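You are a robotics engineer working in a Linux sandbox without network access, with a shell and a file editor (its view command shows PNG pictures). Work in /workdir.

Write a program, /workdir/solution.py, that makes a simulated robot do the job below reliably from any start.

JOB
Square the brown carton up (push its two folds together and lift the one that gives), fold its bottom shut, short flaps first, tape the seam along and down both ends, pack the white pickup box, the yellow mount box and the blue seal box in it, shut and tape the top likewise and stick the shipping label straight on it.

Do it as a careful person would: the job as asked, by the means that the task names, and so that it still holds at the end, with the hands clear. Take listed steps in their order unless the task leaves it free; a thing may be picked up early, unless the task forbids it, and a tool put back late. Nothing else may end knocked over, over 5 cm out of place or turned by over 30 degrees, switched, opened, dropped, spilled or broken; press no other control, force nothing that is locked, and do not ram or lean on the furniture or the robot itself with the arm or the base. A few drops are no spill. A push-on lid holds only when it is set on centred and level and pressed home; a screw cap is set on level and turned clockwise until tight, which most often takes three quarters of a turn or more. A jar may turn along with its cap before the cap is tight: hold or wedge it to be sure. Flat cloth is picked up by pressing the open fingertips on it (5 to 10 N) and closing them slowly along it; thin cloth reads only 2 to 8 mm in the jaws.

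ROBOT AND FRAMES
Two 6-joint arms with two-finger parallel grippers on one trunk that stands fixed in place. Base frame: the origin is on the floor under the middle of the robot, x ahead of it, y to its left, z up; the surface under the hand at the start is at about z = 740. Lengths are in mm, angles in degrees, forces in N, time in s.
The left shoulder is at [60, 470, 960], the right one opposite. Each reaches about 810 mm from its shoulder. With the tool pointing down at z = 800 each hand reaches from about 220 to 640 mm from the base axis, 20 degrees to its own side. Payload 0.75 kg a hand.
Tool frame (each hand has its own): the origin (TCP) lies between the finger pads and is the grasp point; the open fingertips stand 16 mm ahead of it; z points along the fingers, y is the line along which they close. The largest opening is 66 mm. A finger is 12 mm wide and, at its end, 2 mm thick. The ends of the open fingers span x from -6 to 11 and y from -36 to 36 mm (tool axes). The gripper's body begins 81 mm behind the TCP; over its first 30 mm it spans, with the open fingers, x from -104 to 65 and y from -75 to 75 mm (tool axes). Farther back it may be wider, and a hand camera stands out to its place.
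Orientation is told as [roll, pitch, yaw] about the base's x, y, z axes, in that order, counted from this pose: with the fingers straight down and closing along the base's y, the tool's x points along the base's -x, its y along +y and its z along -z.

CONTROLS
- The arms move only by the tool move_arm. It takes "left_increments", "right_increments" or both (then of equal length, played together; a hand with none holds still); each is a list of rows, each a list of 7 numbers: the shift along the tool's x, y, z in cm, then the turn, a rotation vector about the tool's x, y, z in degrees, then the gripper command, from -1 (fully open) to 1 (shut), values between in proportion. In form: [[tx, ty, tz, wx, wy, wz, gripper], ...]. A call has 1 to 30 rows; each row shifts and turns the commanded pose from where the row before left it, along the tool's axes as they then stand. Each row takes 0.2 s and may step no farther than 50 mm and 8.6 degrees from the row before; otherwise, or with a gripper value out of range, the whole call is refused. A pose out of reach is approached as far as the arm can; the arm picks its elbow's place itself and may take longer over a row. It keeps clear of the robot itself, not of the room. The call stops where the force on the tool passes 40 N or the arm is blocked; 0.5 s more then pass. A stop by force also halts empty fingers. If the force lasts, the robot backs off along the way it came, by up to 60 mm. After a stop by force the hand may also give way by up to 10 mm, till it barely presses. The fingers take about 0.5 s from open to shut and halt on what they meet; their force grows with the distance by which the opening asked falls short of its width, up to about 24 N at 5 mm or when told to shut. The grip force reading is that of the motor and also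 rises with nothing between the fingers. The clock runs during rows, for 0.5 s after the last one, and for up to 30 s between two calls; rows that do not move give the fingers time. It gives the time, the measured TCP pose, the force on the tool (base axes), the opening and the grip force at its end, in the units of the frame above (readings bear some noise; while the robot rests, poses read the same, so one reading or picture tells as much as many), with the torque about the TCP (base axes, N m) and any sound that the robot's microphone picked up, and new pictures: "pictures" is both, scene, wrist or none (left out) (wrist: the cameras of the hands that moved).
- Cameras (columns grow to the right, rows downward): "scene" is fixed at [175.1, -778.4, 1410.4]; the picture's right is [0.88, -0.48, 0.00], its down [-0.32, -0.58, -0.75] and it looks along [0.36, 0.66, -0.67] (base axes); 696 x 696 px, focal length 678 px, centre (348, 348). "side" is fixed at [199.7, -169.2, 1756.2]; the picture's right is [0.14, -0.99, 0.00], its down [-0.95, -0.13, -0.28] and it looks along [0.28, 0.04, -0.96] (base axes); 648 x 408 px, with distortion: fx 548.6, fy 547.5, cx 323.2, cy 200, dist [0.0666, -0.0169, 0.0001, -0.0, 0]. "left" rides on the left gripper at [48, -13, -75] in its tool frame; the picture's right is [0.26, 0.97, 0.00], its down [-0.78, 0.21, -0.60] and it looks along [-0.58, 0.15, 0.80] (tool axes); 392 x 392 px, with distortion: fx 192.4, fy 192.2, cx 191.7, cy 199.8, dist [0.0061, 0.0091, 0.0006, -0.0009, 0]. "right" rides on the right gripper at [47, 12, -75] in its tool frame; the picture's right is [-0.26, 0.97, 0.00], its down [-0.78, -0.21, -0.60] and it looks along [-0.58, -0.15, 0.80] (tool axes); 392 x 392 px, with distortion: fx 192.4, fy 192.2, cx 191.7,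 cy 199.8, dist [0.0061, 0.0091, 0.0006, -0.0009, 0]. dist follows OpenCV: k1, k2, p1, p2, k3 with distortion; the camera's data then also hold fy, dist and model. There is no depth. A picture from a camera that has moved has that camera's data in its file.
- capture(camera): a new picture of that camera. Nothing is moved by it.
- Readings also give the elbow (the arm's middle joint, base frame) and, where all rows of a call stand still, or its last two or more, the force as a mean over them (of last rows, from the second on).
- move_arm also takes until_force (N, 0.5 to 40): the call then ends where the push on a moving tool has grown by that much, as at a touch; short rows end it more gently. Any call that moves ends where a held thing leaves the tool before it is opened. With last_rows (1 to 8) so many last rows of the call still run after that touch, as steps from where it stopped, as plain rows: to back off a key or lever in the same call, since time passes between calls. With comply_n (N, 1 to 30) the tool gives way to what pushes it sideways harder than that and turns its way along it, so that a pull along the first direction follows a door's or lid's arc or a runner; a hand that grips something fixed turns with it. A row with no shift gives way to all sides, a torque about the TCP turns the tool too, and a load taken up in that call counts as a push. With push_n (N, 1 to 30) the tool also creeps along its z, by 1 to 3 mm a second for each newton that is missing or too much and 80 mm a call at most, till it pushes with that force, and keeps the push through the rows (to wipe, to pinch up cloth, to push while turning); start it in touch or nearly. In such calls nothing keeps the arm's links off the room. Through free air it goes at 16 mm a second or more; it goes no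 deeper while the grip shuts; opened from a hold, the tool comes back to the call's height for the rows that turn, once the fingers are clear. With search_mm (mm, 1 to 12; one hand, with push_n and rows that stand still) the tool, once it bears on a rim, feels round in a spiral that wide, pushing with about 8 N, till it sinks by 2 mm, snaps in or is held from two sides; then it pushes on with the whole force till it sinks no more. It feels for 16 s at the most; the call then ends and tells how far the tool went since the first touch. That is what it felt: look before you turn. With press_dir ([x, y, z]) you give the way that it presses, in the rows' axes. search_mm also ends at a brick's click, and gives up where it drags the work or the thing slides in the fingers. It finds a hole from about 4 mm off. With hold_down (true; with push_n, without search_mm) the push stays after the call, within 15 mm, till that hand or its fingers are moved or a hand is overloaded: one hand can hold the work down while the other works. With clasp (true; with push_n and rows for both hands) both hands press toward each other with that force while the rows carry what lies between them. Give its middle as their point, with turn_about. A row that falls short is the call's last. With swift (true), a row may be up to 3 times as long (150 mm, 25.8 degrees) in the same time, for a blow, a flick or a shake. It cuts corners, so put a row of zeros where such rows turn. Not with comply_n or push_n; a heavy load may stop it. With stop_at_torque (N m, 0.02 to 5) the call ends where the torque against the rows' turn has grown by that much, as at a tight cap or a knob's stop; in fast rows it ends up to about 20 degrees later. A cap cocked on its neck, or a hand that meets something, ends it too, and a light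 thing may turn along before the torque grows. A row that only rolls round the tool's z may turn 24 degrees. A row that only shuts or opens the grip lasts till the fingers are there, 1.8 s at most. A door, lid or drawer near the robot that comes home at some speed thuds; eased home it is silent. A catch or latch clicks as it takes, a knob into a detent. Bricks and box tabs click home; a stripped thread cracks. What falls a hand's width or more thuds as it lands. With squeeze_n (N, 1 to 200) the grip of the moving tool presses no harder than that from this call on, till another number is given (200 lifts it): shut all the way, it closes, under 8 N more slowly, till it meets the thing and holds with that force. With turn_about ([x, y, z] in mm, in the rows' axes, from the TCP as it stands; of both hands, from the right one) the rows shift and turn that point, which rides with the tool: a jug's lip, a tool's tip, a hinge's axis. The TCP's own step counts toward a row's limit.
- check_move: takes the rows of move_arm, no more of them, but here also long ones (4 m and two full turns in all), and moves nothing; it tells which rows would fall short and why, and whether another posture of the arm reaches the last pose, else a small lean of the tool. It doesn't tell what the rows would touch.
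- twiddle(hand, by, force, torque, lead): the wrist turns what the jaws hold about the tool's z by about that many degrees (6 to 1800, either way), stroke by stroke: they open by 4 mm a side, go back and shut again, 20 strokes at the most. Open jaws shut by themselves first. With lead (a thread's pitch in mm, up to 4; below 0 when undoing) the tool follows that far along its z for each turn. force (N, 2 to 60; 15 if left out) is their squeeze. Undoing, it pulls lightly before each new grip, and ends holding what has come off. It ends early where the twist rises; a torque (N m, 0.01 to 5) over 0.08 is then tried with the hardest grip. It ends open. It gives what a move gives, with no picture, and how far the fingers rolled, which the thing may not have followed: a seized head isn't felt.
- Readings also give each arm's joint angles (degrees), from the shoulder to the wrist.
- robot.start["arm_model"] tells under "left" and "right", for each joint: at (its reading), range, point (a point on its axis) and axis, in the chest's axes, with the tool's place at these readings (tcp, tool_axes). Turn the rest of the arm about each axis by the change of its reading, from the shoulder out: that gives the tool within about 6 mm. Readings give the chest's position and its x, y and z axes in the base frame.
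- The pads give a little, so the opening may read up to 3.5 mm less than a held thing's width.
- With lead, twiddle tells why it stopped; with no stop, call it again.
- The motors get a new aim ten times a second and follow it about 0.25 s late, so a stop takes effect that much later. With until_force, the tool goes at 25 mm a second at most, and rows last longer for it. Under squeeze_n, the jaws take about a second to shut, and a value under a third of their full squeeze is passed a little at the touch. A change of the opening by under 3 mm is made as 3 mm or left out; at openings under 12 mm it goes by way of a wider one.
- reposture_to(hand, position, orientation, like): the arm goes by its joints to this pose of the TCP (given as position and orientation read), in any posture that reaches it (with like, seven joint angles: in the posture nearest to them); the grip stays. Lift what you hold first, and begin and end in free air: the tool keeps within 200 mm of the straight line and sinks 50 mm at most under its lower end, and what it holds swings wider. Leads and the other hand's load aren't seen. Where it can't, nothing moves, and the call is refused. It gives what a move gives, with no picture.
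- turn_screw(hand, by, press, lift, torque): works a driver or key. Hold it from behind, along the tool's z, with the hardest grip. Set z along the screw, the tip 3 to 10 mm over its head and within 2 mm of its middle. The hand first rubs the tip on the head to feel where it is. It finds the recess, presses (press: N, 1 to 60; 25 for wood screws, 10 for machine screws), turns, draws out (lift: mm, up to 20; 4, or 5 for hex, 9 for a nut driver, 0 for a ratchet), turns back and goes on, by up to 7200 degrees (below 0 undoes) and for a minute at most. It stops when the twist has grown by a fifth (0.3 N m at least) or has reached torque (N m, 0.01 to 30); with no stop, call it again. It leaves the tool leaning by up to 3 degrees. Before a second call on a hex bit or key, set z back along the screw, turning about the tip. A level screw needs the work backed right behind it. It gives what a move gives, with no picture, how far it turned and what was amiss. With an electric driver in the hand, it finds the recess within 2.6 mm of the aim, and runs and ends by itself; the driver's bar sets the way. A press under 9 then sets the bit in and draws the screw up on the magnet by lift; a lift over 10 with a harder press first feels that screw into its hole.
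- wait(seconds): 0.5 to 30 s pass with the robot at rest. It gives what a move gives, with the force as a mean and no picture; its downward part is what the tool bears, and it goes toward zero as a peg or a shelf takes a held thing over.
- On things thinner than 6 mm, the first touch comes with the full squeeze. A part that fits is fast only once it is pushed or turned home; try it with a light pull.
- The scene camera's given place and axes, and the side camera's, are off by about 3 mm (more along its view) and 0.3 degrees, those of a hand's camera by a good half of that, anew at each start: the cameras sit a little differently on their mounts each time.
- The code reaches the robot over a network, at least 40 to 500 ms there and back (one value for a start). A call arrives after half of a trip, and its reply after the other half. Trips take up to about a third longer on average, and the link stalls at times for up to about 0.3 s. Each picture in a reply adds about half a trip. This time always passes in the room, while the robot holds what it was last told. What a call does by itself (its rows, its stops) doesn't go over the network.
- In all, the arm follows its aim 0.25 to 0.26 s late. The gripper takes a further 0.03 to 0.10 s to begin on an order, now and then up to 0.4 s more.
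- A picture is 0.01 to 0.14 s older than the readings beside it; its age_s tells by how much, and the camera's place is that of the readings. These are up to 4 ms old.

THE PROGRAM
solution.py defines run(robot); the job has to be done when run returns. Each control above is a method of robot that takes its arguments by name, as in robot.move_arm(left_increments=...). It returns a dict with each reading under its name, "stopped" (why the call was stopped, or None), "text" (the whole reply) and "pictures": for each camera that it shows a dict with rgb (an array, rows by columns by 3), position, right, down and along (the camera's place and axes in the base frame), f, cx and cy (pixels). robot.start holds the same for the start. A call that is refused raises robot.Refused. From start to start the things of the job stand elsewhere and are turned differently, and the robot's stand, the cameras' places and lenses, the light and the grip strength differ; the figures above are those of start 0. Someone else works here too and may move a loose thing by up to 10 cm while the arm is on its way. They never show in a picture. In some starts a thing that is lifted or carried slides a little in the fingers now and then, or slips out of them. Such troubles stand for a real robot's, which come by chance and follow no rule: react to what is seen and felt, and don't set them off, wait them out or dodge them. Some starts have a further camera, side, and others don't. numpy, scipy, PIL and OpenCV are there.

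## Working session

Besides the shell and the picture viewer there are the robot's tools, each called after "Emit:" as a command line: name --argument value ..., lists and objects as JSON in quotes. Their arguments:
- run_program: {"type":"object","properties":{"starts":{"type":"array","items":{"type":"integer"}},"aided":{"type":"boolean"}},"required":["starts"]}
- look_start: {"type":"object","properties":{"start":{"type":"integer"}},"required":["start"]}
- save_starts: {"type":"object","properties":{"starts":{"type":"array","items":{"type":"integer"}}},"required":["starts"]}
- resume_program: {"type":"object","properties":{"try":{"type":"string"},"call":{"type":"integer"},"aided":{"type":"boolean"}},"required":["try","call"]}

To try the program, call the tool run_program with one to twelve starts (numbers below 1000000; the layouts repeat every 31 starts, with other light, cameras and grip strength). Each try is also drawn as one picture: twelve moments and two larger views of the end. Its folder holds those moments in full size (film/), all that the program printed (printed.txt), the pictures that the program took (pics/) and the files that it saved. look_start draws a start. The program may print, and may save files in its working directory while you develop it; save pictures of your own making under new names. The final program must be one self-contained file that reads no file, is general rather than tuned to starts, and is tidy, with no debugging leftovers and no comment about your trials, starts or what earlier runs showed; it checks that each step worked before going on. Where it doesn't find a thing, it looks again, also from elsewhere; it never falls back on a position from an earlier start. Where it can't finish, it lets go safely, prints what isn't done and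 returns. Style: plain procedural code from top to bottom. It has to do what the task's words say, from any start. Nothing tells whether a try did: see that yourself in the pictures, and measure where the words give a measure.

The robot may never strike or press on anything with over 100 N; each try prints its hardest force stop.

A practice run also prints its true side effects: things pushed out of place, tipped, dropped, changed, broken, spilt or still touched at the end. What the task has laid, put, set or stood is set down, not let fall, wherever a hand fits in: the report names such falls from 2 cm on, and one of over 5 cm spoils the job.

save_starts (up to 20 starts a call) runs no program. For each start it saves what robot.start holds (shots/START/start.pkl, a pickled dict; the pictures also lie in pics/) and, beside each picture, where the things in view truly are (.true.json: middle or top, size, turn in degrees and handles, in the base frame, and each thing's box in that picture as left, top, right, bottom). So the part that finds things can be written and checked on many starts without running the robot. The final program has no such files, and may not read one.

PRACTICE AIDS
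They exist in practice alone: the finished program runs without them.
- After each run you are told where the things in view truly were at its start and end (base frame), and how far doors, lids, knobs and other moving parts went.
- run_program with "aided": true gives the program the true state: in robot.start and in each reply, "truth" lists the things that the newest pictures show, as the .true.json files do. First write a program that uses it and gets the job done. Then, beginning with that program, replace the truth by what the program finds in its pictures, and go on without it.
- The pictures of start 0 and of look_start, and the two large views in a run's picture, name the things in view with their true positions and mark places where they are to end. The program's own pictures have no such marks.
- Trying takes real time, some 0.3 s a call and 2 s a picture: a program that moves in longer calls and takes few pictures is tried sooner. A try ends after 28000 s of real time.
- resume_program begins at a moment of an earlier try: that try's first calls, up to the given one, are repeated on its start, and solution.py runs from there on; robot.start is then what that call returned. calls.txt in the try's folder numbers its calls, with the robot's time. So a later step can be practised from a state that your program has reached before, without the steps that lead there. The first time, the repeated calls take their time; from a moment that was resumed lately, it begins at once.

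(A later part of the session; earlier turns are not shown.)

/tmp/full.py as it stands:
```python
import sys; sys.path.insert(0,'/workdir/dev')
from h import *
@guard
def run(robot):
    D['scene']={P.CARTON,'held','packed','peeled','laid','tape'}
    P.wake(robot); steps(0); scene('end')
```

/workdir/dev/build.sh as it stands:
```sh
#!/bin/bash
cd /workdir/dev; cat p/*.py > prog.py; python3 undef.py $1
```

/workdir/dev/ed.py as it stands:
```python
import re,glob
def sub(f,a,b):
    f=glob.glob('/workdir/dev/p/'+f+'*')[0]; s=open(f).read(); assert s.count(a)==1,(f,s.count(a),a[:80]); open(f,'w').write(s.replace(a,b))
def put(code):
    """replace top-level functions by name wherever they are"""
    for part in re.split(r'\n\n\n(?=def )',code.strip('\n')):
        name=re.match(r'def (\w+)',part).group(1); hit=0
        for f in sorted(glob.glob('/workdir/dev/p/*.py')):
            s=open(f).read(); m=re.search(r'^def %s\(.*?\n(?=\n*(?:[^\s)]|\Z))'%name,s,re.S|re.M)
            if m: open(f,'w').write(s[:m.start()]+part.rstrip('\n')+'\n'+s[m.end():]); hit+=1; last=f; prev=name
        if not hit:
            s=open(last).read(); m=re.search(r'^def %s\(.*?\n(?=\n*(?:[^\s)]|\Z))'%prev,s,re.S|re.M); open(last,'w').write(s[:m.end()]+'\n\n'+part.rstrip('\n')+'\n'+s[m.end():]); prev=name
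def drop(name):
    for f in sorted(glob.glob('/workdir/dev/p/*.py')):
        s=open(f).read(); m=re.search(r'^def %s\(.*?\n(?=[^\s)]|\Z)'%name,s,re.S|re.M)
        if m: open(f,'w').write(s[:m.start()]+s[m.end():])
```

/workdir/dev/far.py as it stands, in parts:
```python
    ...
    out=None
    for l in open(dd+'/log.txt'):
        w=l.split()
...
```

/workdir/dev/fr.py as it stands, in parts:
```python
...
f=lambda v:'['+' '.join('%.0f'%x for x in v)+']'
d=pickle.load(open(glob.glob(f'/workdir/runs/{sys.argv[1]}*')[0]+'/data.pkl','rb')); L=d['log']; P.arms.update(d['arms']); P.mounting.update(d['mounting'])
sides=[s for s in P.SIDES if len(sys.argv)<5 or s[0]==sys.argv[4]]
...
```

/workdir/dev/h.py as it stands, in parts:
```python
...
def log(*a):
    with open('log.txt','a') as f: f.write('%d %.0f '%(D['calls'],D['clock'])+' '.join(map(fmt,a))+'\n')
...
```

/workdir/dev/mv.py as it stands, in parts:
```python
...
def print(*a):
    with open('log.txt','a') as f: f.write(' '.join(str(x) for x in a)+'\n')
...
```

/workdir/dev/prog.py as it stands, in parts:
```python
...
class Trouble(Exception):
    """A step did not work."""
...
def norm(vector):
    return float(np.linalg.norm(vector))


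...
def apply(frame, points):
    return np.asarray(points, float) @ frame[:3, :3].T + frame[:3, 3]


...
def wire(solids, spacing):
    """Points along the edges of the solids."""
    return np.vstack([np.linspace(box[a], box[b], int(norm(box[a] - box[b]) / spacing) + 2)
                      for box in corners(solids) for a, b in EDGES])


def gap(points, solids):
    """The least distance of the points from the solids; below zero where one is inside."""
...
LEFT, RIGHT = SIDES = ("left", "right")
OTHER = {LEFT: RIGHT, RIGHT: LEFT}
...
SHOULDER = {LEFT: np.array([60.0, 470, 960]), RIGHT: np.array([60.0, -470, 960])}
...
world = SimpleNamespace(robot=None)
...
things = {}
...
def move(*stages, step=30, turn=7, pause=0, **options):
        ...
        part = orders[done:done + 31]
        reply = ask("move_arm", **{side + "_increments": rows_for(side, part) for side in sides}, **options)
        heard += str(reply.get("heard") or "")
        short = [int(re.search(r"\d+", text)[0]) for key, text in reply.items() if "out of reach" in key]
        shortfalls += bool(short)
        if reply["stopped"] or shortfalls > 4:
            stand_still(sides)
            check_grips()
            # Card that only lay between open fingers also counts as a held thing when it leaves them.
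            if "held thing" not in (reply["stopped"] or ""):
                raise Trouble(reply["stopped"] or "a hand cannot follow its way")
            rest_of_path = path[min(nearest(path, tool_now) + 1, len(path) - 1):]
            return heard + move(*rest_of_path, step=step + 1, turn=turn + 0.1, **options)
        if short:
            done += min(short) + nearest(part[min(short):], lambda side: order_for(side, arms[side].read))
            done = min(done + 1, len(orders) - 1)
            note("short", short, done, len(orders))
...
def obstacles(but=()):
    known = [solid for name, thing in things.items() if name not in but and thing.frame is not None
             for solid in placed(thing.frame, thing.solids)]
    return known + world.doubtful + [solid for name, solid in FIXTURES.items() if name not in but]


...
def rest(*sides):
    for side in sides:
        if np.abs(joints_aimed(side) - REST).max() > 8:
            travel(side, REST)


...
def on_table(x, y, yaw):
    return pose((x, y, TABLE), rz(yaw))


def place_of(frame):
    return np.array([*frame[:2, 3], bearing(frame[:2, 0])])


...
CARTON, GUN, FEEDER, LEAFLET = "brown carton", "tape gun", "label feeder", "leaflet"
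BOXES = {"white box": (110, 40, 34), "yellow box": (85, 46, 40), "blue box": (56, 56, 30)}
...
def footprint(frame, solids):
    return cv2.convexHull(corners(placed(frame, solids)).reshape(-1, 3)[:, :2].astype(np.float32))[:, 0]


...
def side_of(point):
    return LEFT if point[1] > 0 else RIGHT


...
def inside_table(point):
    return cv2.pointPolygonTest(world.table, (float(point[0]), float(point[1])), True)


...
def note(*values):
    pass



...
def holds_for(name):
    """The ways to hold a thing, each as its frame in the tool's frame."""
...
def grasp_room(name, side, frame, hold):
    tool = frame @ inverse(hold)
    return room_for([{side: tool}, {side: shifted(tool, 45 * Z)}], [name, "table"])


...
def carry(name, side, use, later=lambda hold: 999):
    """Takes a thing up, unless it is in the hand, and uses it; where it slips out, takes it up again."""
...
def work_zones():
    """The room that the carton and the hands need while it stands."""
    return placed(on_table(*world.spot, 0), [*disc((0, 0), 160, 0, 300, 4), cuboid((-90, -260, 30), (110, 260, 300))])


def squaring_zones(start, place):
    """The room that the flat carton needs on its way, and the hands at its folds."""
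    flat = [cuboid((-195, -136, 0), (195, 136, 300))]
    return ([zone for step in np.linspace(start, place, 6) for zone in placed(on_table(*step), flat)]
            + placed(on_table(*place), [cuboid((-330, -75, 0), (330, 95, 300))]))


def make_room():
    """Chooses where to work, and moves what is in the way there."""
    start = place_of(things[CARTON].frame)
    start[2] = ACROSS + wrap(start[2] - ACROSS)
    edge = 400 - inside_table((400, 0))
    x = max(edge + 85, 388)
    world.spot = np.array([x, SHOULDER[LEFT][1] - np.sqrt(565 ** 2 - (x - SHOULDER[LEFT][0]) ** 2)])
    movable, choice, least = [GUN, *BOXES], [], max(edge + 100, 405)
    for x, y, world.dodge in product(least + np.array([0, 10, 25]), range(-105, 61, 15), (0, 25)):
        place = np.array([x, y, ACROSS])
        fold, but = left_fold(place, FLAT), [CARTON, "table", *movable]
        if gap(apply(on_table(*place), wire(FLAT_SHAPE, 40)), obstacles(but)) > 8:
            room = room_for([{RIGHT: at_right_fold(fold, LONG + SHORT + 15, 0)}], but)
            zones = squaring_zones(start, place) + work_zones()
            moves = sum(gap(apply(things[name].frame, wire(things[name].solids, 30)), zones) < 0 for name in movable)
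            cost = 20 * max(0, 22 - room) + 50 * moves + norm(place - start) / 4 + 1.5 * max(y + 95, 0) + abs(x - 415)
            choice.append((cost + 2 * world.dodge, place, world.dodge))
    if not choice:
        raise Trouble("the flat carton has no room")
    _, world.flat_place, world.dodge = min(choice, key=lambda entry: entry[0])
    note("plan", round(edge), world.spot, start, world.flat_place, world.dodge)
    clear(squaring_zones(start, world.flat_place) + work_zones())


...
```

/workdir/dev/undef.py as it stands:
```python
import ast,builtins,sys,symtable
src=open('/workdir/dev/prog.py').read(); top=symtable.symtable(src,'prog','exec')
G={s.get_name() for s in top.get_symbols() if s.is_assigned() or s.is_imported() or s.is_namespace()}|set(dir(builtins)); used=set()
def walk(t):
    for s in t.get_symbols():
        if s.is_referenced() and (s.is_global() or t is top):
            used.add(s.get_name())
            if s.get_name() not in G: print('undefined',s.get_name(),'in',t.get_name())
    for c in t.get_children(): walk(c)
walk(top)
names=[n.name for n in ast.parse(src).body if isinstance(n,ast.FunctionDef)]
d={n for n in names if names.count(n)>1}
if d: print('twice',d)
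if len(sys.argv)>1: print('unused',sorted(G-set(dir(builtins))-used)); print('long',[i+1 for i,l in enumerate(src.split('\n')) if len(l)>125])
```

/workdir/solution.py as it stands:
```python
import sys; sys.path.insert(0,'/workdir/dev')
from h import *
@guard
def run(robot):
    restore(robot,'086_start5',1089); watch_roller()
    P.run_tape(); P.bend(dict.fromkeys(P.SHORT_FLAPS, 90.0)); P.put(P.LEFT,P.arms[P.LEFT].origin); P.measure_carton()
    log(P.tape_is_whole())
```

```bash
cd /workdir/dev; cat > /tmp/e.py <<'E'
from ed import *
sub('9_','range(-105, 61, 15)','range(-105, 31, 15)')
sub('9_','''            moves = sum(gap(apply(things[name].frame, wire(things[name].solids, 30)), zones) < 0 for name in movable)
            cost = 20 * max(0, 22 - room) + 50 * moves + norm(place - start) / 4 + 1.5 * max(y + 95, 0) + abs(x - 415)
            choice.append((cost + 2 * world.dodge, place, world.dodge))
    if not choice:
        raise Trouble("the flat carton has no room")
    _, world.flat_place, world.dodge = min(choice, key=lambda entry: entry[0])
    note("plan", round(edge), world.spot, start, world.flat_place, world.dodge)
    clear(squaring_zones(start, world.flat_place) + work_zones())
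''','''            cost = 20 * max(0, 22 - room) + 50 * len(in_the_way(zones)) + norm(place - start) / 4 + abs(x - 415)
            choice.append((cost + 1.5 * max(y + 95, 0) + 2 * world.dodge, place, world.dodge, zones))
    for _, world.flat_place, world.dodge, zones in sorted(choice, key=lambda entry: entry[0]):
        if all(free_place(name, zones) is not None for name in in_the_way(zones)):
            note("plan", round(edge), world.spot, start, world.flat_place, world.dodge)
            return clear(zones)
    raise Trouble("the table has no room for the work")
''')
put('''
def free_place(name, zones):
    """The nearest place for a thing that is on the table, out of the zones, and where a hand can get at it."""
    thing, side, solids = things[name], mover_of(name), obstacles([name, "table"]) + zones
    x, y, yaw = place_of(thing.frame)
    outline_of_thing, choice = wire(thing.solids, 25), []
    turns = range(-45, 46, 15) if name == GUN else (0, 45, 90, 135)
    for spot in product(range(270, 660, 20), range(-640, 641, 20), yaw + np.array(turns)):
        if 230 < norm(spot[:2] - SHOULDER[side][:2]) < 530 and inside_table(spot) > 45:
            choice.append((norm(np.subtract(spot, (x, y, yaw))), spot))
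    for room, (_, spot) in product((28, 12), sorted(choice)):
        frame = on_table(*spot)
        if (gap(apply(frame, outline_of_thing), solids) > room
                and min(map(inside_table, footprint(frame, thing.solids))) > 10
                and max(grasp_room(name, side, frame, hold) for hold in holds_for(name)) > room / 2):
            return frame
    return None


def mover_of(name):
    return LEFT if name == GUN else side_of(things[name].frame[:2, 3] + (0, 100))


def in_the_way(zones):
    return [name for name in (GUN, *BOXES) if gap(apply(things[name].frame, wire(things[name].solids, 15)), zones) < 0]


def clear(zones):
    """Moves the boxes and the gun that are in the zones out of them."""
    for name in in_the_way(zones):
        side, frame = mover_of(name), free_place(name, zones)
        if frame is None:
            raise Trouble(f"there is no free place for the {name}")
        rest(OTHER[side])
        carry(name, side, lambda: put(side, frame), lambda hold: grasp_room(name, side, frame, hold))
''')
E
PYTHONPATH=. python3 /tmp/e.py; ./build.sh; grep -n "clear(" p/*.py; ./dall; grep "^7 \|^20 " /tmp/c.txt | cut -c1-150
```

```text
p/1_0motion.py:334:    things.clear()
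p/3_survey.py:159:    things.clear()
p/4_handling.py:127:def clear(zones):
p/9_run.py:36:            return clear(zones)
ok: 0 1 4 5 7 8 9 10 11 12 15 16 20 21 22 23 24 25 26 28 30
7 ok sim 1497 cpu 31 283 [388.  10.] [460.   0. -90.] [405.  15. -90.] 25 30 0 3.404228562547356
7 STAND stand_up/l 10 stand_up/r 9 grip/l 10 grip/r 10 swing/l 11
20 ok sim 1524 cpu 44 181 [388.  10.] [ 346. -117.  -74.] [430.  30. -90.] 0 50 0 1.404228562547356
20 STAND swing/l 11 lower/l 6 grip/l 6 peel_label/r 12
```

```bash
cd /workdir; cp /tmp/full.py dev/full.py; cp dev/full.py solution.py; mkdir -p bak; cp -r dev/p bak/p_088; cat > dev/sum.py <<'E'
# sum.py RUN: one line per start: troubles, tape results, label
import sys,glob,re
for dd in sorted(glob.glob(f'/workdir/runs/{sys.argv[1]}*'),key=lambda d:int(d.split('start')[1])):
    out=[dd.split('start')[1]+':']
    for l in open(dd+'/log.txt'):
        w=l.split()
        if w[2]=='tape' and w[3]!='gun':
            t=''.join('?' if x=='nan' else '#' if int(x)>=10 else '.' for x in w[3:]); out.append('T' if '.' not in t and '?' not in t else f'T@{w[0]}[{t[:21]} {t[21:25]} {t[25:]}]')
        elif w[2] in('SAY','ERROR','GAVE'): out.append(f'\n    {w[0]} '+re.sub(r"[()'\[\],]|; the commanded.*?one\.",'',' '.join(w[2:]))[:190]+'\n   ')
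        elif w[2]=='STOP' and 'held thing' not in l: out.append(f'STOP@{w[0]}')
        elif w[2]=='label' and w[3]!='way': out.append('L'+' '.join(w[3:]))
        elif w[2]=='end,': out.append(f'| {w[0]} calls {w[4]} s')
    print(*out)
E
```

```text
(no output)
```

Emit:
run_program --starts '[15,20,22,23,25,26,28,30,5,7,18,2]' --aided true

```text
start 15: the program ran to its end; ended at 2004 s after 961 calls; force stops 0; side effects: none; picture: runs/088_start15/film.png
truly, at the start (base frame, mm): white pickup box middle [278.0, -506.0, 757.0], turned -69.0 degrees; brown carton inside top [258.0, -63.0, 818.0], turned -95.0 degrees; yellow mount box middle [242.0, 258.0, 760.0], turned 99.0 degrees; blue seal box middle [313.0, 110.0, 755.0], turned -77.0 degrees; shipping label middle [395.0, -454.0, 815.0], turned -75.0 degrees; label feeder middle [420.0, -447.0, 777.0], turned -75.0 degrees; brown carton left wall middle [306.0, -32.0, 748.0], turned to 2.0 degrees (shut 90.0, open 0.0); brown carton left top flap middle [390.0, -40.0, 748.0], turned to 0.0 degrees (shut 90.0, open 0.0); brown carton right top flap middle [370.0, -259.0, 744.0], turned to -0.0 degrees (shut 90.0, open 0.0); brown carton back top flap middle [377.0, -224.0, 751.0], turned to 0.0 degrees (shut 90.0, open 0.0); brown carton front top flap middle [391.0, -75.0, 742.0], turned to 0.0 degrees (shut 90.0, open 0.0); brown carton left bottom flap middle [221.0, -24.0, 748.0], turned to 0.0 degrees (shut 90.0, open 0.0); brown carton back wall middle [288.0, -216.0, 751.0], turned to 178.0 degrees (shut 90.0, open 0.0); brown carton front bottom flap middle [214.0, -58.0, 742.0], turned to 0.0 degrees (shut 90.0, open 0.0); brown carton back bottom flap middle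 [200.0, -208.0, 751.0], turned to 0.0 degrees (shut 90.0, open 0.0); leaflet middle [646.0, -59.0, 873.0], turned -88.0 degrees
truly, at the end (base frame, mm): brown carton middle [469.0, 9.0, 792.0], turned -93.0 degrees; white pickup box middle [358.0, -27.0, 764.0], turned 86.0 degrees; brown carton inside top [393.0, 14.0, 748.0], turned -93.0 degrees; yellow mount box middle [424.0, -42.0, 767.0], turned -94.0 degrees; blue seal box middle [398.0, 65.0, 762.0], turned -93.0 degrees; shipping label middle [394.0, 10.0, 845.0], turned -4.0 degrees; label feeder middle [420.0, -447.0, 777.0], turned -75.0 degrees; red tape gun middle [417.0, 322.0, 769.0], turned -75.0 degrees
truly, parts that move: brown carton left wall turns from 90 (shut) to 0 (open) degrees: 2 at the start, 2 to 135 on the way, 87.4 at the end; brown carton left top flap turns from 90 (shut) to 0 (open) degrees: 0 at the start, 0 to 100.2 on the way, 90 at the end; brown carton right top flap turns from 90 (shut) to 0 (open) degrees: -0 at the start, -0.4 to 99.5 on the way, 90 at the end; brown carton back top flap turns from 90 (shut) to 0 (open) degrees: 0 at the start, -32.3 to 90.3 on the way, 90.3 at the end; brown carton front top flap turns from 90 (shut) to 0 (open) degrees: 0 at the start, -37.8 to 90.3 on the way, 90.3 at the end; brown carton left bottom flap turns from 90 (shut) to 0 (open) degrees: 0 at the start, -0.1 to 100.7 on the way, 89.7 at the end; brown carton back wall turns from 90 (shut) to 0 (open) degrees: 178 at the start, 45 to 178 on the way, 92.6 at the end; brown carton front bottom flap turns from 90 (shut) to 0 (open) degrees: 0 at the start, -4.1 to 90.3 on the way, 90 at the end

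start 20: the program ran to its end; ended at 2141 s after 941 calls; force stops 0; side effects: none; picture: runs/088_start20/film.png
truly, at the start (base frame, mm): brown carton middle [325.0, -45.0, 742.0], turned -74.0 degrees; white pickup box middle [343.0, -509.0, 757.0], turned 0.0 degrees; brown carton inside top [283.0, -57.0, 818.0], turned -74.0 degrees; yellow mount box middle [245.0, 324.0, 760.0], turned 91.0 degrees; blue seal box middle [241.0, 217.0, 755.0], turned 30.0 degrees; shipping label middle [366.0, -390.0, 815.0], turned -77.0 degrees; brown carton left top flap middle [397.0, 12.0, 748.0], turned to 0.0 degrees (shut 90.0, open 0.0); brown carton left wall middle [316.0, -11.0, 748.0], turned to 2.0 degrees (shut 90.0, open 0.0); brown carton front top flap middle [411.0, -20.0, 742.0], turned to 0.0 degrees (shut 90.0, open 0.0); brown carton left bottom flap middle [234.0, -35.0, 748.0], turned to 0.0 degrees (shut 90.0, open 0.0); label feeder middle [391.0, -384.0, 777.0], turned -77.0 degrees; brown carton front bottom flap middle [240.0, -69.0, 742.0], turned to 0.0 degrees (shut 90.0, open 0.0); red tape gun middle [456.0, 269.0, 769.0], turned -78.0 degrees; brown carton back top flap middle [452.0, -165.0, 751.0], turned to 0.0 degrees (shut 90.0, open 0.0); brown carton back wall middle [367.0, -189.0, 751.0], turned to 178.0 degrees (shut 90.0, open 0.0); brown carton right wall middle [376.0, -223.0, 744.0], turned to 2.0 degrees (shut 90.0, open 0.0)
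truly, at the end (base frame, mm): brown carton middle [465.0, -45.0, 792.0], turned -91.0 degrees; white pickup box middle [353.0, -81.0, 764.0], turned 89.0 degrees; brown carton inside top [388.0, -43.0, 748.0], turned -91.0 degrees; yellow mount box middle [419.0, -98.0, 767.0], turned -92.0 degrees; blue seal box middle [391.0, 8.0, 762.0], turned -91.0 degrees; shipping label middle [389.0, -42.0, 845.0], turned -1.0 degrees; label feeder middle [391.0, -384.0, 777.0], turned -77.0 degrees
truly, parts that move: brown carton left top flap turns from 90 (shut) to 0 (open) degrees: 0 at the start, -0.5 to 100.4 on the way, 90 at the end; brown carton left wall turns from 90 (shut) to 0 (open) degrees: 2 at the start, 2 to 135 on the way, 87.4 at the end; brown carton front top flap turns from 90 (shut) to 0 (open) degrees: 0 at the start, -39.7 to 90.3 on the way, 90.3 at the end; brown carton left bottom flap turns from 90 (shut) to 0 (open) degrees: 0 at the start, 0 to 105.2 on the way, 89.7 at the end; brown carton front bottom flap turns from 90 (shut) to 0 (open) degrees: 0 at the start, -3.8 to 90.3 on the way, 90 at the end; brown carton back top flap turns from 90 (shut) to 0 (open) degrees: 0 at the start, -31.3 to 90.3 on the way, 90.3 at the end; brown carton back wall turns from 90 (shut) to 0 (open) degrees: 178 at the start, 45 to 178 on the way, 92.6 at the end; brown carton right wall turns from 90 (shut) to 0 (open) degrees: 2 at the start, 2 to 135 on the way, 87.4 at the end

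start 22: the program ran to its end; ended at 1454 s after 720 calls; force stops 4, the hardest at 56 N; side effects: none; picture: runs/088_start22/film.png
truly, at the start (base frame, mm): brown carton middle [379.0, -60.0, 742.0], turned -81.0 degrees; white pickup box middle [508.0, -560.0, 757.0], turned 161.0 degrees; brown carton inside top [335.0, -67.0, 818.0], turned -81.0 degrees; yellow mount box middle [357.0, 274.0, 760.0], turned -64.0 degrees; blue seal box middle [370.0, 150.0, 755.0], turned 146.0 degrees; shipping label middle [485.0, -411.0, 815.0], turned -94.0 degrees; brown carton left wall middle [374.0, -25.0, 748.0], turned to 2.0 degrees (shut 90.0, open 0.0); brown carton left bottom flap middle [290.0, -38.0, 748.0], turned to 0.0 degrees (shut 90.0, open 0.0); brown carton left top flap middle [458.0, -13.0, 748.0], turned to 0.0 degrees (shut 90.0, open 0.0); brown carton front bottom flap middle [291.0, -73.0, 742.0], turned to 0.0 degrees (shut 90.0, open 0.0); brown carton front top flap middle [467.0, -47.0, 742.0], turned to 0.0 degrees (shut 90.0, open 0.0); brown carton back bottom flap middle [313.0, -222.0, 751.0], turned to 0.0 degrees (shut 90.0, open 0.0); brown carton back wall middle [401.0, -208.0, 751.0], turned to 178.0 degrees (shut 90.0, open 0.0); brown carton back top flap middle [489.0, -195.0, 751.0], turned to 0.0 degrees (shut 90.0, open 0.0); red tape gun middle [518.0, 256.0, 769.0], turned -86.0 degrees; label feeder middle [511.0, -413.0, 777.0], turned -94.0 degrees
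truly, at the end (base frame, mm): brown carton middle [468.0, 6.0, 792.0], turned -95.0 degrees; white pickup box middle [451.0, -500.0, 757.0], turned 161.0 degrees; brown carton inside top [391.0, 13.0, 748.0], turned -95.0 degrees; yellow mount box middle [367.0, 360.0, 760.0], turned -19.0 degrees; blue seal box middle [568.0, 442.0, 755.0], turned 146.0 degrees; shipping label middle [485.0, -412.0, 815.0], turned -94.0 degrees; label feeder middle [511.0, -413.0, 777.0], turned -94.0 degrees; brown carton right wall middle [381.0, -102.0, 792.0], turned to 87.5 degrees (shut 90.0, open 0.0); brown carton right top flap middle [381.0, -101.0, 877.0], turned to 0.3 degrees (shut 90.0, open 0.0); brown carton left top flap middle [401.0, 121.0, 877.0], turned to 0.8 degrees (shut 90.0, open 0.0)
truly, parts that move: brown carton left wall turns from 90 (shut) to 0 (open) degrees: 2 at the start, 2 to 135 on the way, 87.5 at the end; brown carton left bottom flap turns from 90 (shut) to 0 (open) degrees: 0 at the start, 0 to 101.3 on the way, 89.9 at the end; brown carton left top flap turns from 90 (shut) to 0 (open) degrees: 0 at the start, 0 to 2.3 on the way, 0.8 at the end; brown carton front bottom flap turns from 90 (shut) to 0 (open) degrees: 0 at the start, -3.6 to 90.3 on the way, 90.2 at the end; brown carton front top flap turns from 90 (shut) to 0 (open) degrees: 0 at the start, -37.5 to 11.3 on the way, -16.5 at the end; brown carton back bottom flap turns from 90 (shut) to 0 (open) degrees: 0 at the start, 0 to 90.3 on the way, 90.2 at the end; brown carton back wall turns from 90 (shut) to 0 (open) degrees: 178 at the start, 45 to 178 on the way, 92.5 at the end; brown carton back top flap turns from 90 (shut) to 0 (open) degrees: 0 at the start, -33.8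 to 3.3 on the way, -14.1 at the end

start 23: the program ran to its end; ended at 1262 s after 564 calls; force stops 0; side effects: none; picture: runs/088_start23/film.png
truly, at the start (base frame, mm): white pickup box middle [386.0, -423.0, 757.0], turned -34.0 degrees; brown carton inside top [431.0, 12.0, 818.0], turned -112.0 degrees; yellow mount box middle [351.0, 438.0, 760.0], turned 174.0 degrees; blue seal box middle [350.0, 303.0, 755.0], turned -168.0 degrees; shipping label middle [605.0, -334.0, 815.0], turned -111.0 degrees; brown carton left bottom flap middle [406.0, 60.0, 748.0], turned to 0.0 degrees (shut 90.0, open 0.0); brown carton back bottom flap middle [334.0, -110.0, 751.0], turned to 0.0 degrees (shut 90.0, open 0.0); brown carton right bottom flap middle [324.0, -144.0, 744.0], turned to -0.0 degrees (shut 90.0, open 0.0); brown carton front bottom flap middle [390.0, 29.0, 742.0], turned to 0.0 degrees (shut 90.0, open 0.0); brown carton back wall middle [416.0, -143.0, 751.0], turned to 178.0 degrees (shut 90.0, open 0.0); brown carton right wall middle [403.0, -176.0, 744.0], turned to 2.0 degrees (shut 90.0, open 0.0); brown carton left wall middle [485.0, 28.0, 748.0], turned to 2.0 degrees (shut 90.0, open 0.0); red tape gun middle [514.0, 346.0, 769.0], turned -99.0 degrees; brown carton back top flap middle [499.0, -176.0, 751.0], turned to 0.0 degrees (shut 90.0, open 0.0); brown carton right top flap middle [482.0, -208.0, 744.0], turned to -0.0 degrees (shut 90.0, open 0.0); brown carton left top flap middle [564.0, -3.0, 748.0], turned to 0.0 degrees (shut 90.0, open 0.0)
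truly, at the end (base frame, mm): brown carton middle [459.0, 7.0, 792.0], turned -94.0 degrees; white pickup box middle [387.0, -422.0, 757.0], turned -34.0 degrees; brown carton inside top [383.0, 12.0, 748.0], turned -94.0 degrees; yellow mount box middle [351.0, 438.0, 760.0], turned 174.0 degrees; blue seal box middle [350.0, 303.0, 755.0], turned -168.0 degrees; shipping label middle [605.0, -334.0, 815.0], turned -111.0 degrees; brown carton left top flap middle [389.0, 121.0, 877.0], turned to -0.6 degrees (shut 90.0, open 0.0)
truly, parts that move: brown carton left bottom flap turns from 90 (shut) to 0 (open) degrees: 0 at the start, -0.3 to 104.4 on the way, 89.9 at the end; brown carton back bottom flap turns from 90 (shut) to 0 (open) degrees: 0 at the start, 0 to 90.3 on the way, 90.2 at the end; brown carton right bottom flap turns from 90 (shut) to 0 (open) degrees: -0 at the start, -0.7 to 101.2 on the way, 89.9 at the end; brown carton front bottom flap turns from 90 (shut) to 0 (open) degrees: 0 at the start, -3.8 to 90.3 on the way, 90.2 at the end; brown carton back wall turns from 90 (shut) to 0 (open) degrees: 178 at the start, 45 to 178 on the way, 92.5 at the end; brown carton right wall turns from 90 (shut) to 0 (open) degrees: 2 at the start, 2 to 135 on the way, 87.5 at the end; brown carton left wall turns from 90 (shut) to 0 (open) degrees: 2 at the start, 2 to 135 on the way, 87.5 at the end; brown carton back top flap turns from 90 (shut) to 0 (open) degrees: 0 at the start, -33.9 to 3.6 on the way, -14.4 at the end

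start 25: the program ran to its end; ended at 1880 s after 1030 calls; force stops 0; side effects: none; picture: runs/088_start25/film.png
truly, at the start (base frame, mm): brown carton middle [390.0, -167.0, 742.0], turned -71.0 degrees; white pickup box middle [315.0, -540.0, 757.0], turned -84.0 degrees; brown carton inside top [348.0, -181.0, 818.0], turned -71.0 degrees; yellow mount box middle [321.0, 192.0, 760.0], turned 78.0 degrees; blue seal box middle [393.0, 10.0, 755.0], turned -176.0 degrees; shipping label middle [543.0, -460.0, 815.0], turned -91.0 degrees; brown carton left bottom flap middle [299.0, -161.0, 748.0], turned to 0.0 degrees (shut 90.0, open 0.0); brown carton left wall middle [379.0, -134.0, 748.0], turned to 2.0 degrees (shut 90.0, open 0.0); brown carton front bottom flap middle [306.0, -196.0, 742.0], turned to 0.0 degrees (shut 90.0, open 0.0); brown carton left top flap middle [459.0, -106.0, 748.0], turned to 0.0 degrees (shut 90.0, open 0.0); brown carton back bottom flap middle [355.0, -337.0, 751.0], turned to 0.0 degrees (shut 90.0, open 0.0); brown carton front top flap middle [474.0, -138.0, 742.0], turned to 0.0 degrees (shut 90.0, open 0.0); brown carton back wall middle [439.0, -309.0, 751.0], turned to 178.0 degrees (shut 90.0, open 0.0); label feeder middle [569.0, -461.0, 777.0], turned -91.0 degrees; brown carton back top flap middle [523.0, -280.0, 751.0], turned to 0.0 degrees (shut 90.0, open 0.0); red tape gun middle [550.0, 174.0, 769.0], turned -94.0 degrees
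truly, at the end (base frame, mm): brown carton middle [472.0, -107.0, 792.0], turned -91.0 degrees; white pickup box middle [363.0, -150.0, 764.0], turned 90.0 degrees; yellow mount box middle [431.0, -165.0, 767.0], turned -91.0 degrees; blue seal box middle [398.0, -54.0, 762.0], turned 0.0 degrees; shipping label middle [394.0, -109.0, 845.0], turned 0.0 degrees; brown carton right top flap middle [393.0, -183.0, 839.0], turned to 90.0 degrees (shut 90.0, open 0.0); brown carton right wall middle [394.0, -221.0, 792.0], turned to 87.4 degrees (shut 90.0, open 0.0)
truly, parts that move: brown carton left bottom flap turns from 90 (shut) to 0 (open) degrees: 0 at the start, 0 to 103.5 on the way, 89.7 at the end; brown carton left wall turns from 90 (shut) to 0 (open) degrees: 2 at the start, 2 to 135 on the way, 87.4 at the end; brown carton front bottom flap turns from 90 (shut) to 0 (open) degrees: 0 at the start, -3.8 to 90.3 on the way, 90 at the end; brown carton left top flap turns from 90 (shut) to 0 (open) degrees: 0 at the start, -0.5 to 101.7 on the way, 90 at the end; brown carton back bottom flap turns from 90 (shut) to 0 (open) degrees: 0 at the start, 0 to 90.3 on the way, 90 at the end; brown carton front top flap turns from 90 (shut) to 0 (open) degrees: 0 at the start, -39.8 to 90.3 on the way, 90.2 at the end; brown carton back wall turns from 90 (shut) to 0 (open) degrees: 178 at the start, 45 to 178 on the way, 92.6 at the end; brown carton back top flap turns from 90 (shut) to 0 (open) degrees: 0 at the start, -33.2 to 90.3 on the way, 90.3 at the end

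start 26: the program ran to its end; ended at 1952 s after 1054 calls; force stops 0; side effects: none; picture: runs/088_start26/film.png
truly, at the start (base frame, mm): white pickup box middle [380.0, -408.0, 757.0], turned 44.0 degrees; brown carton inside top [414.0, 39.0, 818.0], turned -90.0 degrees; yellow mount box middle [368.0, 284.0, 760.0], turned -10.0 degrees; blue seal box middle [388.0, 191.0, 755.0], turned 168.0 degrees; shipping label middle [490.0, -350.0, 815.0], turned -90.0 degrees; brown carton back bottom flap middle [370.0, -111.0, 751.0], turned to 0.0 degrees (shut 90.0, open 0.0); brown carton right bottom flap middle [374.0, -146.0, 744.0], turned to -0.0 degrees (shut 90.0, open 0.0); brown carton back wall middle [459.0, -111.0, 751.0], turned to 178.0 degrees (shut 90.0, open 0.0); brown carton right wall middle [458.0, -146.0, 744.0], turned to 2.0 degrees (shut 90.0, open 0.0); brown carton left bottom flap middle [374.0, 74.0, 748.0], turned to 0.0 degrees (shut 90.0, open 0.0); brown carton front bottom flap middle [370.0, 39.0, 742.0], turned to 0.0 degrees (shut 90.0, open 0.0); brown carton back top flap middle [547.0, -111.0, 751.0], turned to 0.0 degrees (shut 90.0, open 0.0); brown carton left wall middle [459.0, 74.0, 748.0], turned to 2.0 degrees (shut 90.0, open 0.0); label feeder middle [516.0, -350.0, 777.0], turned -90.0 degrees; red tape gun middle [524.0, 331.0, 769.0], turned -80.0 degrees; brown carton left top flap middle [544.0, 74.0, 748.0], turned to 0.0 degrees (shut 90.0, open 0.0)
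truly, at the end (base frame, mm): brown carton middle [469.0, 14.0, 792.0], turned -92.0 degrees; white pickup box middle [358.0, -29.0, 764.0], turned -91.0 degrees; brown carton inside top [392.0, 17.0, 748.0], turned -92.0 degrees; yellow mount box middle [426.0, -39.0, 767.0], turned 87.0 degrees; blue seal box middle [396.0, 72.0, 762.0], turned 88.0 degrees; shipping label middle [391.0, 13.0, 845.0], turned -2.0 degrees; label feeder middle [516.0, -350.0, 777.0], turned -90.0 degrees
truly, parts that move: brown carton back bottom flap turns from 90 (shut) to 0 (open) degrees: 0 at the start, -0.1 to 90.3 on the way, 90 at the end; brown carton right bottom flap turns from 90 (shut) to 0 (open) degrees: -0 at the start, -0.5 to 105.8 on the way, 89.7 at the end; brown carton back wall turns from 90 (shut) to 0 (open) degrees: 178 at the start, 45 to 178 on the way, 92.6 at the end; brown carton right wall turns from 90 (shut) to 0 (open) degrees: 2 at the start, 2 to 135 on the way, 87.4 at the end; brown carton left bottom flap turns from 90 (shut) to 0 (open) degrees: 0 at the start, -0.5 to 100.3 on the way, 89.7 at the end; brown carton front bottom flap turns from 90 (shut) to 0 (open) degrees: 0 at the start, -4.2 to 90.3 on the way, 90 at the end; brown carton back top flap turns from 90 (shut) to 0 (open) degrees: 0 at the start, -32.4 to 90.3 on the way, 90.3 at the end; brown carton left wall turns from 90 (shut) to 0 (open) degrees: 2 at the start, 2 to 135 on the way, 87.4 at the end

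start 28: the program ran to its end; ended at 2120 s after 1067 calls; force stops 0; side effects: none; picture: runs/088_start28/film.png
truly, at the start (base frame, mm): brown carton middle [410.0, -148.0, 742.0], turned -85.0 degrees; white pickup box middle [392.0, -447.0, 757.0], turned 177.0 degrees; brown carton inside top [365.0, -152.0, 818.0], turned -85.0 degrees; yellow mount box middle [300.0, 214.0, 760.0], turned 137.0 degrees; blue seal box middle [281.0, 71.0, 755.0], turned -1.0 degrees; shipping label middle [532.0, -512.0, 815.0], turned -111.0 degrees; brown carton left bottom flap middle [322.0, -120.0, 748.0], turned to 0.0 degrees (shut 90.0, open 0.0); brown carton front bottom flap middle [321.0, -155.0, 742.0], turned to 0.0 degrees (shut 90.0, open 0.0); brown carton left wall middle [407.0, -113.0, 748.0], turned to 2.0 degrees (shut 90.0, open 0.0); brown carton back bottom flap middle [334.0, -305.0, 751.0], turned to 0.0 degrees (shut 90.0, open 0.0); brown carton back wall middle [423.0, -297.0, 751.0], turned to 178.0 degrees (shut 90.0, open 0.0); brown carton left top flap middle [491.0, -106.0, 748.0], turned to 0.0 degrees (shut 90.0, open 0.0); brown carton front top flap middle [498.0, -140.0, 742.0], turned to 0.0 degrees (shut 90.0, open 0.0); red tape gun middle [469.0, 198.0, 769.0], turned -72.0 degrees; brown carton back top flap middle [511.0, -289.0, 751.0], turned to 0.0 degrees (shut 90.0, open 0.0); label feeder middle [556.0, -521.0, 777.0], turned -111.0 degrees
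truly, at the end (base frame, mm): brown carton middle [465.0, -108.0, 792.0], turned -92.0 degrees; white pickup box middle [353.0, -143.0, 764.0], turned -92.0 degrees; brown carton inside top [388.0, -105.0, 748.0], turned -92.0 degrees; yellow mount box middle [422.0, -159.0, 767.0], turned -88.0 degrees; blue seal box middle [392.0, -51.0, 762.0], turned 89.0 degrees; shipping label middle [389.0, -107.0, 845.0], turned -2.0 degrees; brown carton right top flap middle [384.0, -182.0, 839.0], turned to 90.0 degrees (shut 90.0, open 0.0); brown carton right wall middle [385.0, -220.0, 792.0], turned to 87.7 degrees (shut 90.0, open 0.0)
truly, parts that move: brown carton left bottom flap turns from 90 (shut) to 0 (open) degrees: 0 at the start, -0.3 to 101.7 on the way, 89.7 at the end; brown carton front bottom flap turns from 90 (shut) to 0 (open) degrees: 0 at the start, -4 to 90.3 on the way, 90 at the end; brown carton left wall turns from 90 (shut) to 0 (open) degrees: 2 at the start, 2 to 135 on the way, 87.7 at the end; brown carton back bottom flap turns from 90 (shut) to 0 (open) degrees: 0 at the start, 0 to 90.3 on the way, 90 at the end; brown carton back wall turns from 90 (shut) to 0 (open) degrees: 178 at the start, 45 to 178 on the way, 92.3 at the end; brown carton left top flap turns from 90 (shut) to 0 (open) degrees: 0 at the start, -0.1 to 100 on the way, 90 at the end; brown carton front top flap turns from 90 (shut) to 0 (open) degrees: 0 at the start, -38.8 to 90.3 on the way, 90.2 at the end; brown carton back top flap turns from 90 (shut) to 0 (open) degrees: 0 at the start, -34.1 to 90.3 on the way, 90.3 at the end

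start 30: the program ran to its end; ended at 1471 s after 837 calls; force stops 0; side effects: none; picture: runs/088_start30/film.png
truly, at the start (base frame, mm): white pickup box middle [340.0, -550.0, 757.0], turned 18.0 degrees; brown carton inside top [415.0, -125.0, 818.0], turned -90.0 degrees; yellow mount box middle [348.0, 178.0, 760.0], turned -154.0 degrees; blue seal box middle [327.0, 30.0, 755.0], turned 56.0 degrees; shipping label middle [490.0, -500.0, 815.0], turned -90.0 degrees; brown carton left bottom flap middle [375.0, -90.0, 748.0], turned to 0.0 degrees (shut 90.0, open 0.0); brown carton front bottom flap middle [371.0, -125.0, 742.0], turned to 0.0 degrees (shut 90.0, open 0.0); brown carton left wall middle [460.0, -90.0, 748.0], turned to 2.0 degrees (shut 90.0, open 0.0); brown carton right bottom flap middle [375.0, -310.0, 744.0], turned to -0.0 degrees (shut 90.0, open 0.0); brown carton back bottom flap middle [371.0, -275.0, 751.0], turned to 0.0 degrees (shut 90.0, open 0.0); brown carton right wall middle [460.0, -310.0, 744.0], turned to 2.0 degrees (shut 90.0, open 0.0); brown carton back wall middle [460.0, -275.0, 751.0], turned to 178.0 degrees (shut 90.0, open 0.0); label feeder middle [516.0, -500.0, 777.0], turned -90.0 degrees; brown carton left top flap middle [545.0, -90.0, 748.0], turned to 0.0 degrees (shut 90.0, open 0.0); brown carton back top flap middle [549.0, -275.0, 751.0], turned to 0.0 degrees (shut 90.0, open 0.0); red tape gun middle [524.0, 181.0, 769.0], turned -80.0 degrees
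truly, at the end (base frame, mm): brown carton middle [465.0, 11.0, 792.0], turned -92.0 degrees; white pickup box middle [351.0, -23.0, 764.0], turned 87.0 degrees; yellow mount box middle [421.0, -41.0, 767.0], turned -90.0 degrees; blue seal box middle [550.0, 405.0, 755.0], turned 57.0 degrees; shipping label middle [490.0, -500.0, 815.0], turned -90.0 degrees; red tape gun middle [549.0, 314.0, 769.0], turned -51.0 degrees; brown carton left top flap middle [392.0, 122.0, 877.0], turned to -0.0 degrees (shut 90.0, open 0.0); brown carton left wall middle [392.0, 122.0, 792.0], turned to 87.5 degrees (shut 90.0, open 0.0); brown carton left bottom flap middle [392.0, 84.0, 746.0], turned to 89.9 degrees (shut 90.0, open 0.0); brown carton front top flap middle [475.0, 10.0, 880.0], turned to -16.4 degrees (shut 90.0, open 0.0); brown carton front bottom flap middle [426.0, 12.0, 742.0], turned to 90.2 degrees (shut 90.0, open 0.0); label feeder middle [516.0, -500.0, 777.0], turned -90.0 degrees
truly, parts that move: brown carton left bottom flap turns from 90 (shut) to 0 (open) degrees: 0 at the start, 0 to 102.9 on the way, 89.9 at the end; brown carton front bottom flap turns from 90 (shut) to 0 (open) degrees: 0 at the start, -4.1 to 90.3 on the way, 90.2 at the end; brown carton left wall turns from 90 (shut) to 0 (open) degrees: 2 at the start, 2 to 135 on the way, 87.5 at the end; brown carton right bottom flap turns from 90 (shut) to 0 (open) degrees: -0 at the start, -0.6 to 100.1 on the way, 89.9 at the end; brown carton back bottom flap turns from 90 (shut) to 0 (open) degrees: 0 at the start, 0 to 90.3 on the way, 90.2 at the end; brown carton right wall turns from 90 (shut) to 0 (open) degrees: 2 at the start, 2 to 135 on the way, 87.5 at the end; brown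 carton back wall turns from 90 (shut) to 0 (open) degrees: 178 at the start, 45 to 178 on the way, 92.5 at the end; brown carton left top flap turns from 90 (shut) to 0 (open) degrees: 0 at the start, -0.4 to 1.8 on the way, -0 at the end

start 5: the program ran to its end; ended at 3182 s after 1547 calls; force stops 0; side effects: none; picture: runs/088_start5/film.png
truly, at the start (base frame, mm): white pickup box middle [364.0, -401.0, 757.0], turned 100.0 degrees; brown carton inside top [415.0, -75.0, 818.0], turned -90.0 degrees; yellow mount box middle [383.0, 258.0, 760.0], turned -71.0 degrees; blue seal box middle [341.0, 111.0, 755.0], turned -126.0 degrees; shipping label middle [490.0, -450.0, 815.0], turned -90.0 degrees; brown carton left bottom flap middle [375.0, -40.0, 748.0], turned to 0.0 degrees (shut 90.0, open 0.0); brown carton back bottom flap middle [371.0, -225.0, 751.0], turned to 0.0 degrees (shut 90.0, open 0.0); brown carton front bottom flap middle [371.0, -75.0, 742.0], turned to 0.0 degrees (shut 90.0, open 0.0); brown carton right bottom flap middle [375.0, -260.0, 744.0], turned to -0.0 degrees (shut 90.0, open 0.0); brown carton left wall middle [460.0, -40.0, 748.0], turned to 2.0 degrees (shut 90.0, open 0.0); brown carton back wall middle [460.0, -225.0, 751.0], turned to 178.0 degrees (shut 90.0, open 0.0); brown carton right wall middle [460.0, -260.0, 744.0], turned to 2.0 degrees (shut 90.0, open 0.0); red tape gun middle [524.0, 231.0, 769.0], turned -80.0 degrees; brown carton left top flap middle [545.0, -40.0, 748.0], turned to 0.0 degrees (shut 90.0, open 0.0); brown carton back top flap middle [549.0, -225.0, 751.0], turned to 0.0 degrees (shut 90.0, open 0.0); brown carton right top flap middle [545.0, -260.0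, 744.0], turned to -0.0 degrees (shut 90.0, open 0.0)
truly, at the end (base frame, mm): brown carton middle [466.0, 9.0, 792.0], turned -92.0 degrees; white pickup box middle [352.0, -30.0, 764.0], turned 88.0 degrees; yellow mount box middle [422.0, -41.0, 767.0], turned 91.0 degrees; blue seal box middle [390.0, 65.0, 762.0], turned 179.0 degrees; shipping label middle [388.0, 2.0, 845.0], turned -2.0 degrees; label feeder middle [516.0, -450.0, 777.0], turned -90.0 degrees
truly, parts that move: brown carton left bottom flap turns from 90 (shut) to 0 (open) degrees: 0 at the start, -0.4 to 101 on the way, 89.7 at the end; brown carton back bottom flap turns from 90 (shut) to 0 (open) degrees: 0 at the start, 0 to 90.3 on the way, 90 at the end; brown carton front bottom flap turns from 90 (shut) to 0 (open) degrees: 0 at the start, -3.9 to 90.3 on the way, 90 at the end; brown carton right bottom flap turns from 90 (shut) to 0 (open) degrees: -0 at the start, -1 to 102.7 on the way, 89.7 at the end; brown carton left wall turns from 90 (shut) to 0 (open) degrees: 2 at the start, 2 to 135 on the way, 87.4 at the end; brown carton back wall turns from 90 (shut) to 0 (open) degrees: 178 at the start, 45 to 178 on the way, 92.6 at the end; brown carton right wall turns from 90 (shut) to 0 (open) degrees: 2 at the start, 2 to 135 on the way, 87.4 at the end; brown carton left top flap turns from 90 (shut) to 0 (open) degrees: 0 at the start, -0.5 to 99.9 on the way, 90 at the end

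start 7: the program ran to its end; ended at 2546 s after 1255 calls; force stops 0; side effects: none; picture: runs/088_start7/film.png
truly, at the start (base frame, mm): white pickup box middle [398.0, -383.0, 757.0], turned 113.0 degrees; brown carton inside top [415.0, 75.0, 818.0], turned -90.0 degrees; yellow mount box middle [371.0, 434.0, 760.0], turned 31.0 degrees; blue seal box middle [345.0, 225.0, 755.0], turned -74.0 degrees; shipping label middle [490.0, -300.0, 815.0], turned -90.0 degrees; brown carton back bottom flap middle [371.0, -75.0, 751.0], turned to 0.0 degrees (shut 90.0, open 0.0); brown carton right bottom flap middle [375.0, -110.0, 744.0], turned to -0.0 degrees (shut 90.0, open 0.0); brown carton back wall middle [460.0, -75.0, 751.0], turned to 178.0 degrees (shut 90.0, open 0.0); brown carton right wall middle [460.0, -110.0, 744.0], turned to 2.0 degrees (shut 90.0, open 0.0); brown carton left bottom flap middle [375.0, 110.0, 748.0], turned to 0.0 degrees (shut 90.0, open 0.0); brown carton left wall middle [460.0, 110.0, 748.0], turned to 2.0 degrees (shut 90.0, open 0.0); brown carton front bottom flap middle [371.0, 75.0, 742.0], turned to 0.0 degrees (shut 90.0, open 0.0); brown carton back top flap middle [549.0, -75.0, 751.0], turned to 0.0 degrees (shut 90.0, open 0.0); brown carton right top flap middle [545.0, -110.0, 744.0], turned to -0.0 degrees (shut 90.0, open 0.0); brown carton left top flap middle [545.0, 110.0, 748.0], turned to 0.0 degrees (shut 90.0, open 0.0); red tape gun middle [524.0, 381.0, 769.0], turned -80.0 degrees
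truly, at the end (base frame, mm): brown carton middle [513.0, -166.0, 792.0], turned 167.0 degrees; white pickup box middle [495.0, -46.0, 764.0], turned 168.0 degrees; brown carton inside top [530.0, -91.0, 748.0], turned 167.0 degrees; yellow mount box middle [471.0, -113.0, 767.0], turned 169.0 degrees; blue seal box middle [585.0, -103.0, 762.0], turned 78.0 degrees; shipping label middle [490.0, -300.0, 815.0], turned -90.0 degrees; brown carton right top flap middle [458.0, -74.0, 841.0], turned to 87.6 degrees (shut 90.0, open 0.0); brown carton back top flap middle [539.0, -45.0, 867.0], turned to 52.1 degrees (shut 90.0, open 0.0); brown carton right wall middle [420.0, -66.0, 792.0], turned to 89.3 degrees (shut 90.0, open 0.0); brown carton front top flap middle [519.0, -140.0, 870.0], turned to 44.2 degrees (shut 90.0, open 0.0); brown carton back wall middle [546.0, -16.0, 792.0], turned to 90.7 degrees (shut 90.0, open 0.0); brown carton right bottom flap middle [458.0, -74.0, 745.0], turned to 89.7 degrees (shut 90.0, open 0.0); brown carton left top flap middle [601.0, -108.0, 841.0], turned to 87.0 degrees (shut 90.0, open 0.0); brown carton back bottom flap middle [537.0, -53.0, 742.0], turned to 90.0 degrees (shut 90.0, open 0.0)
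truly, parts that move: brown carton back bottom flap turns from 90 (shut) to 0 (open) degrees: 0 at the start, 0 to 90.3 on the way, 90 at the end; brown carton right bottom flap turns from 90 (shut) to 0 (open) degrees: -0 at the start, -0 to 104 on the way, 89.7 at the end; brown carton back wall turns from 90 (shut) to 0 (open) degrees: 178 at the start, 45 to 178 on the way, 90.7 at the end; brown carton right wall turns from 90 (shut) to 0 (open) degrees: 2 at the start, 2 to 135 on the way, 89.3 at the end; brown carton left bottom flap turns from 90 (shut) to 0 (open) degrees: 0 at the start, -0.3 to 101.2 on the way, 89.7 at the end; brown carton left wall turns from 90 (shut) to 0 (open) degrees: 2 at the start, 2 to 135 on the way, 89.3 at the end; brown carton front bottom flap turns from 90 (shut) to 0 (open) degrees: 0 at the start, -3.8 to 90.3 on the way, 90 at the end; brown carton back top flap turns from 90 (shut) to 0 (open) degrees: 0 at the start, -33.4 to 90.3 on the way, 52.1 at the end

start 18: the program ran to its end; ended at 1398 s after 679 calls; force stops 4, the hardest at 61 N; side effects: none; picture: runs/088_start18/film.png
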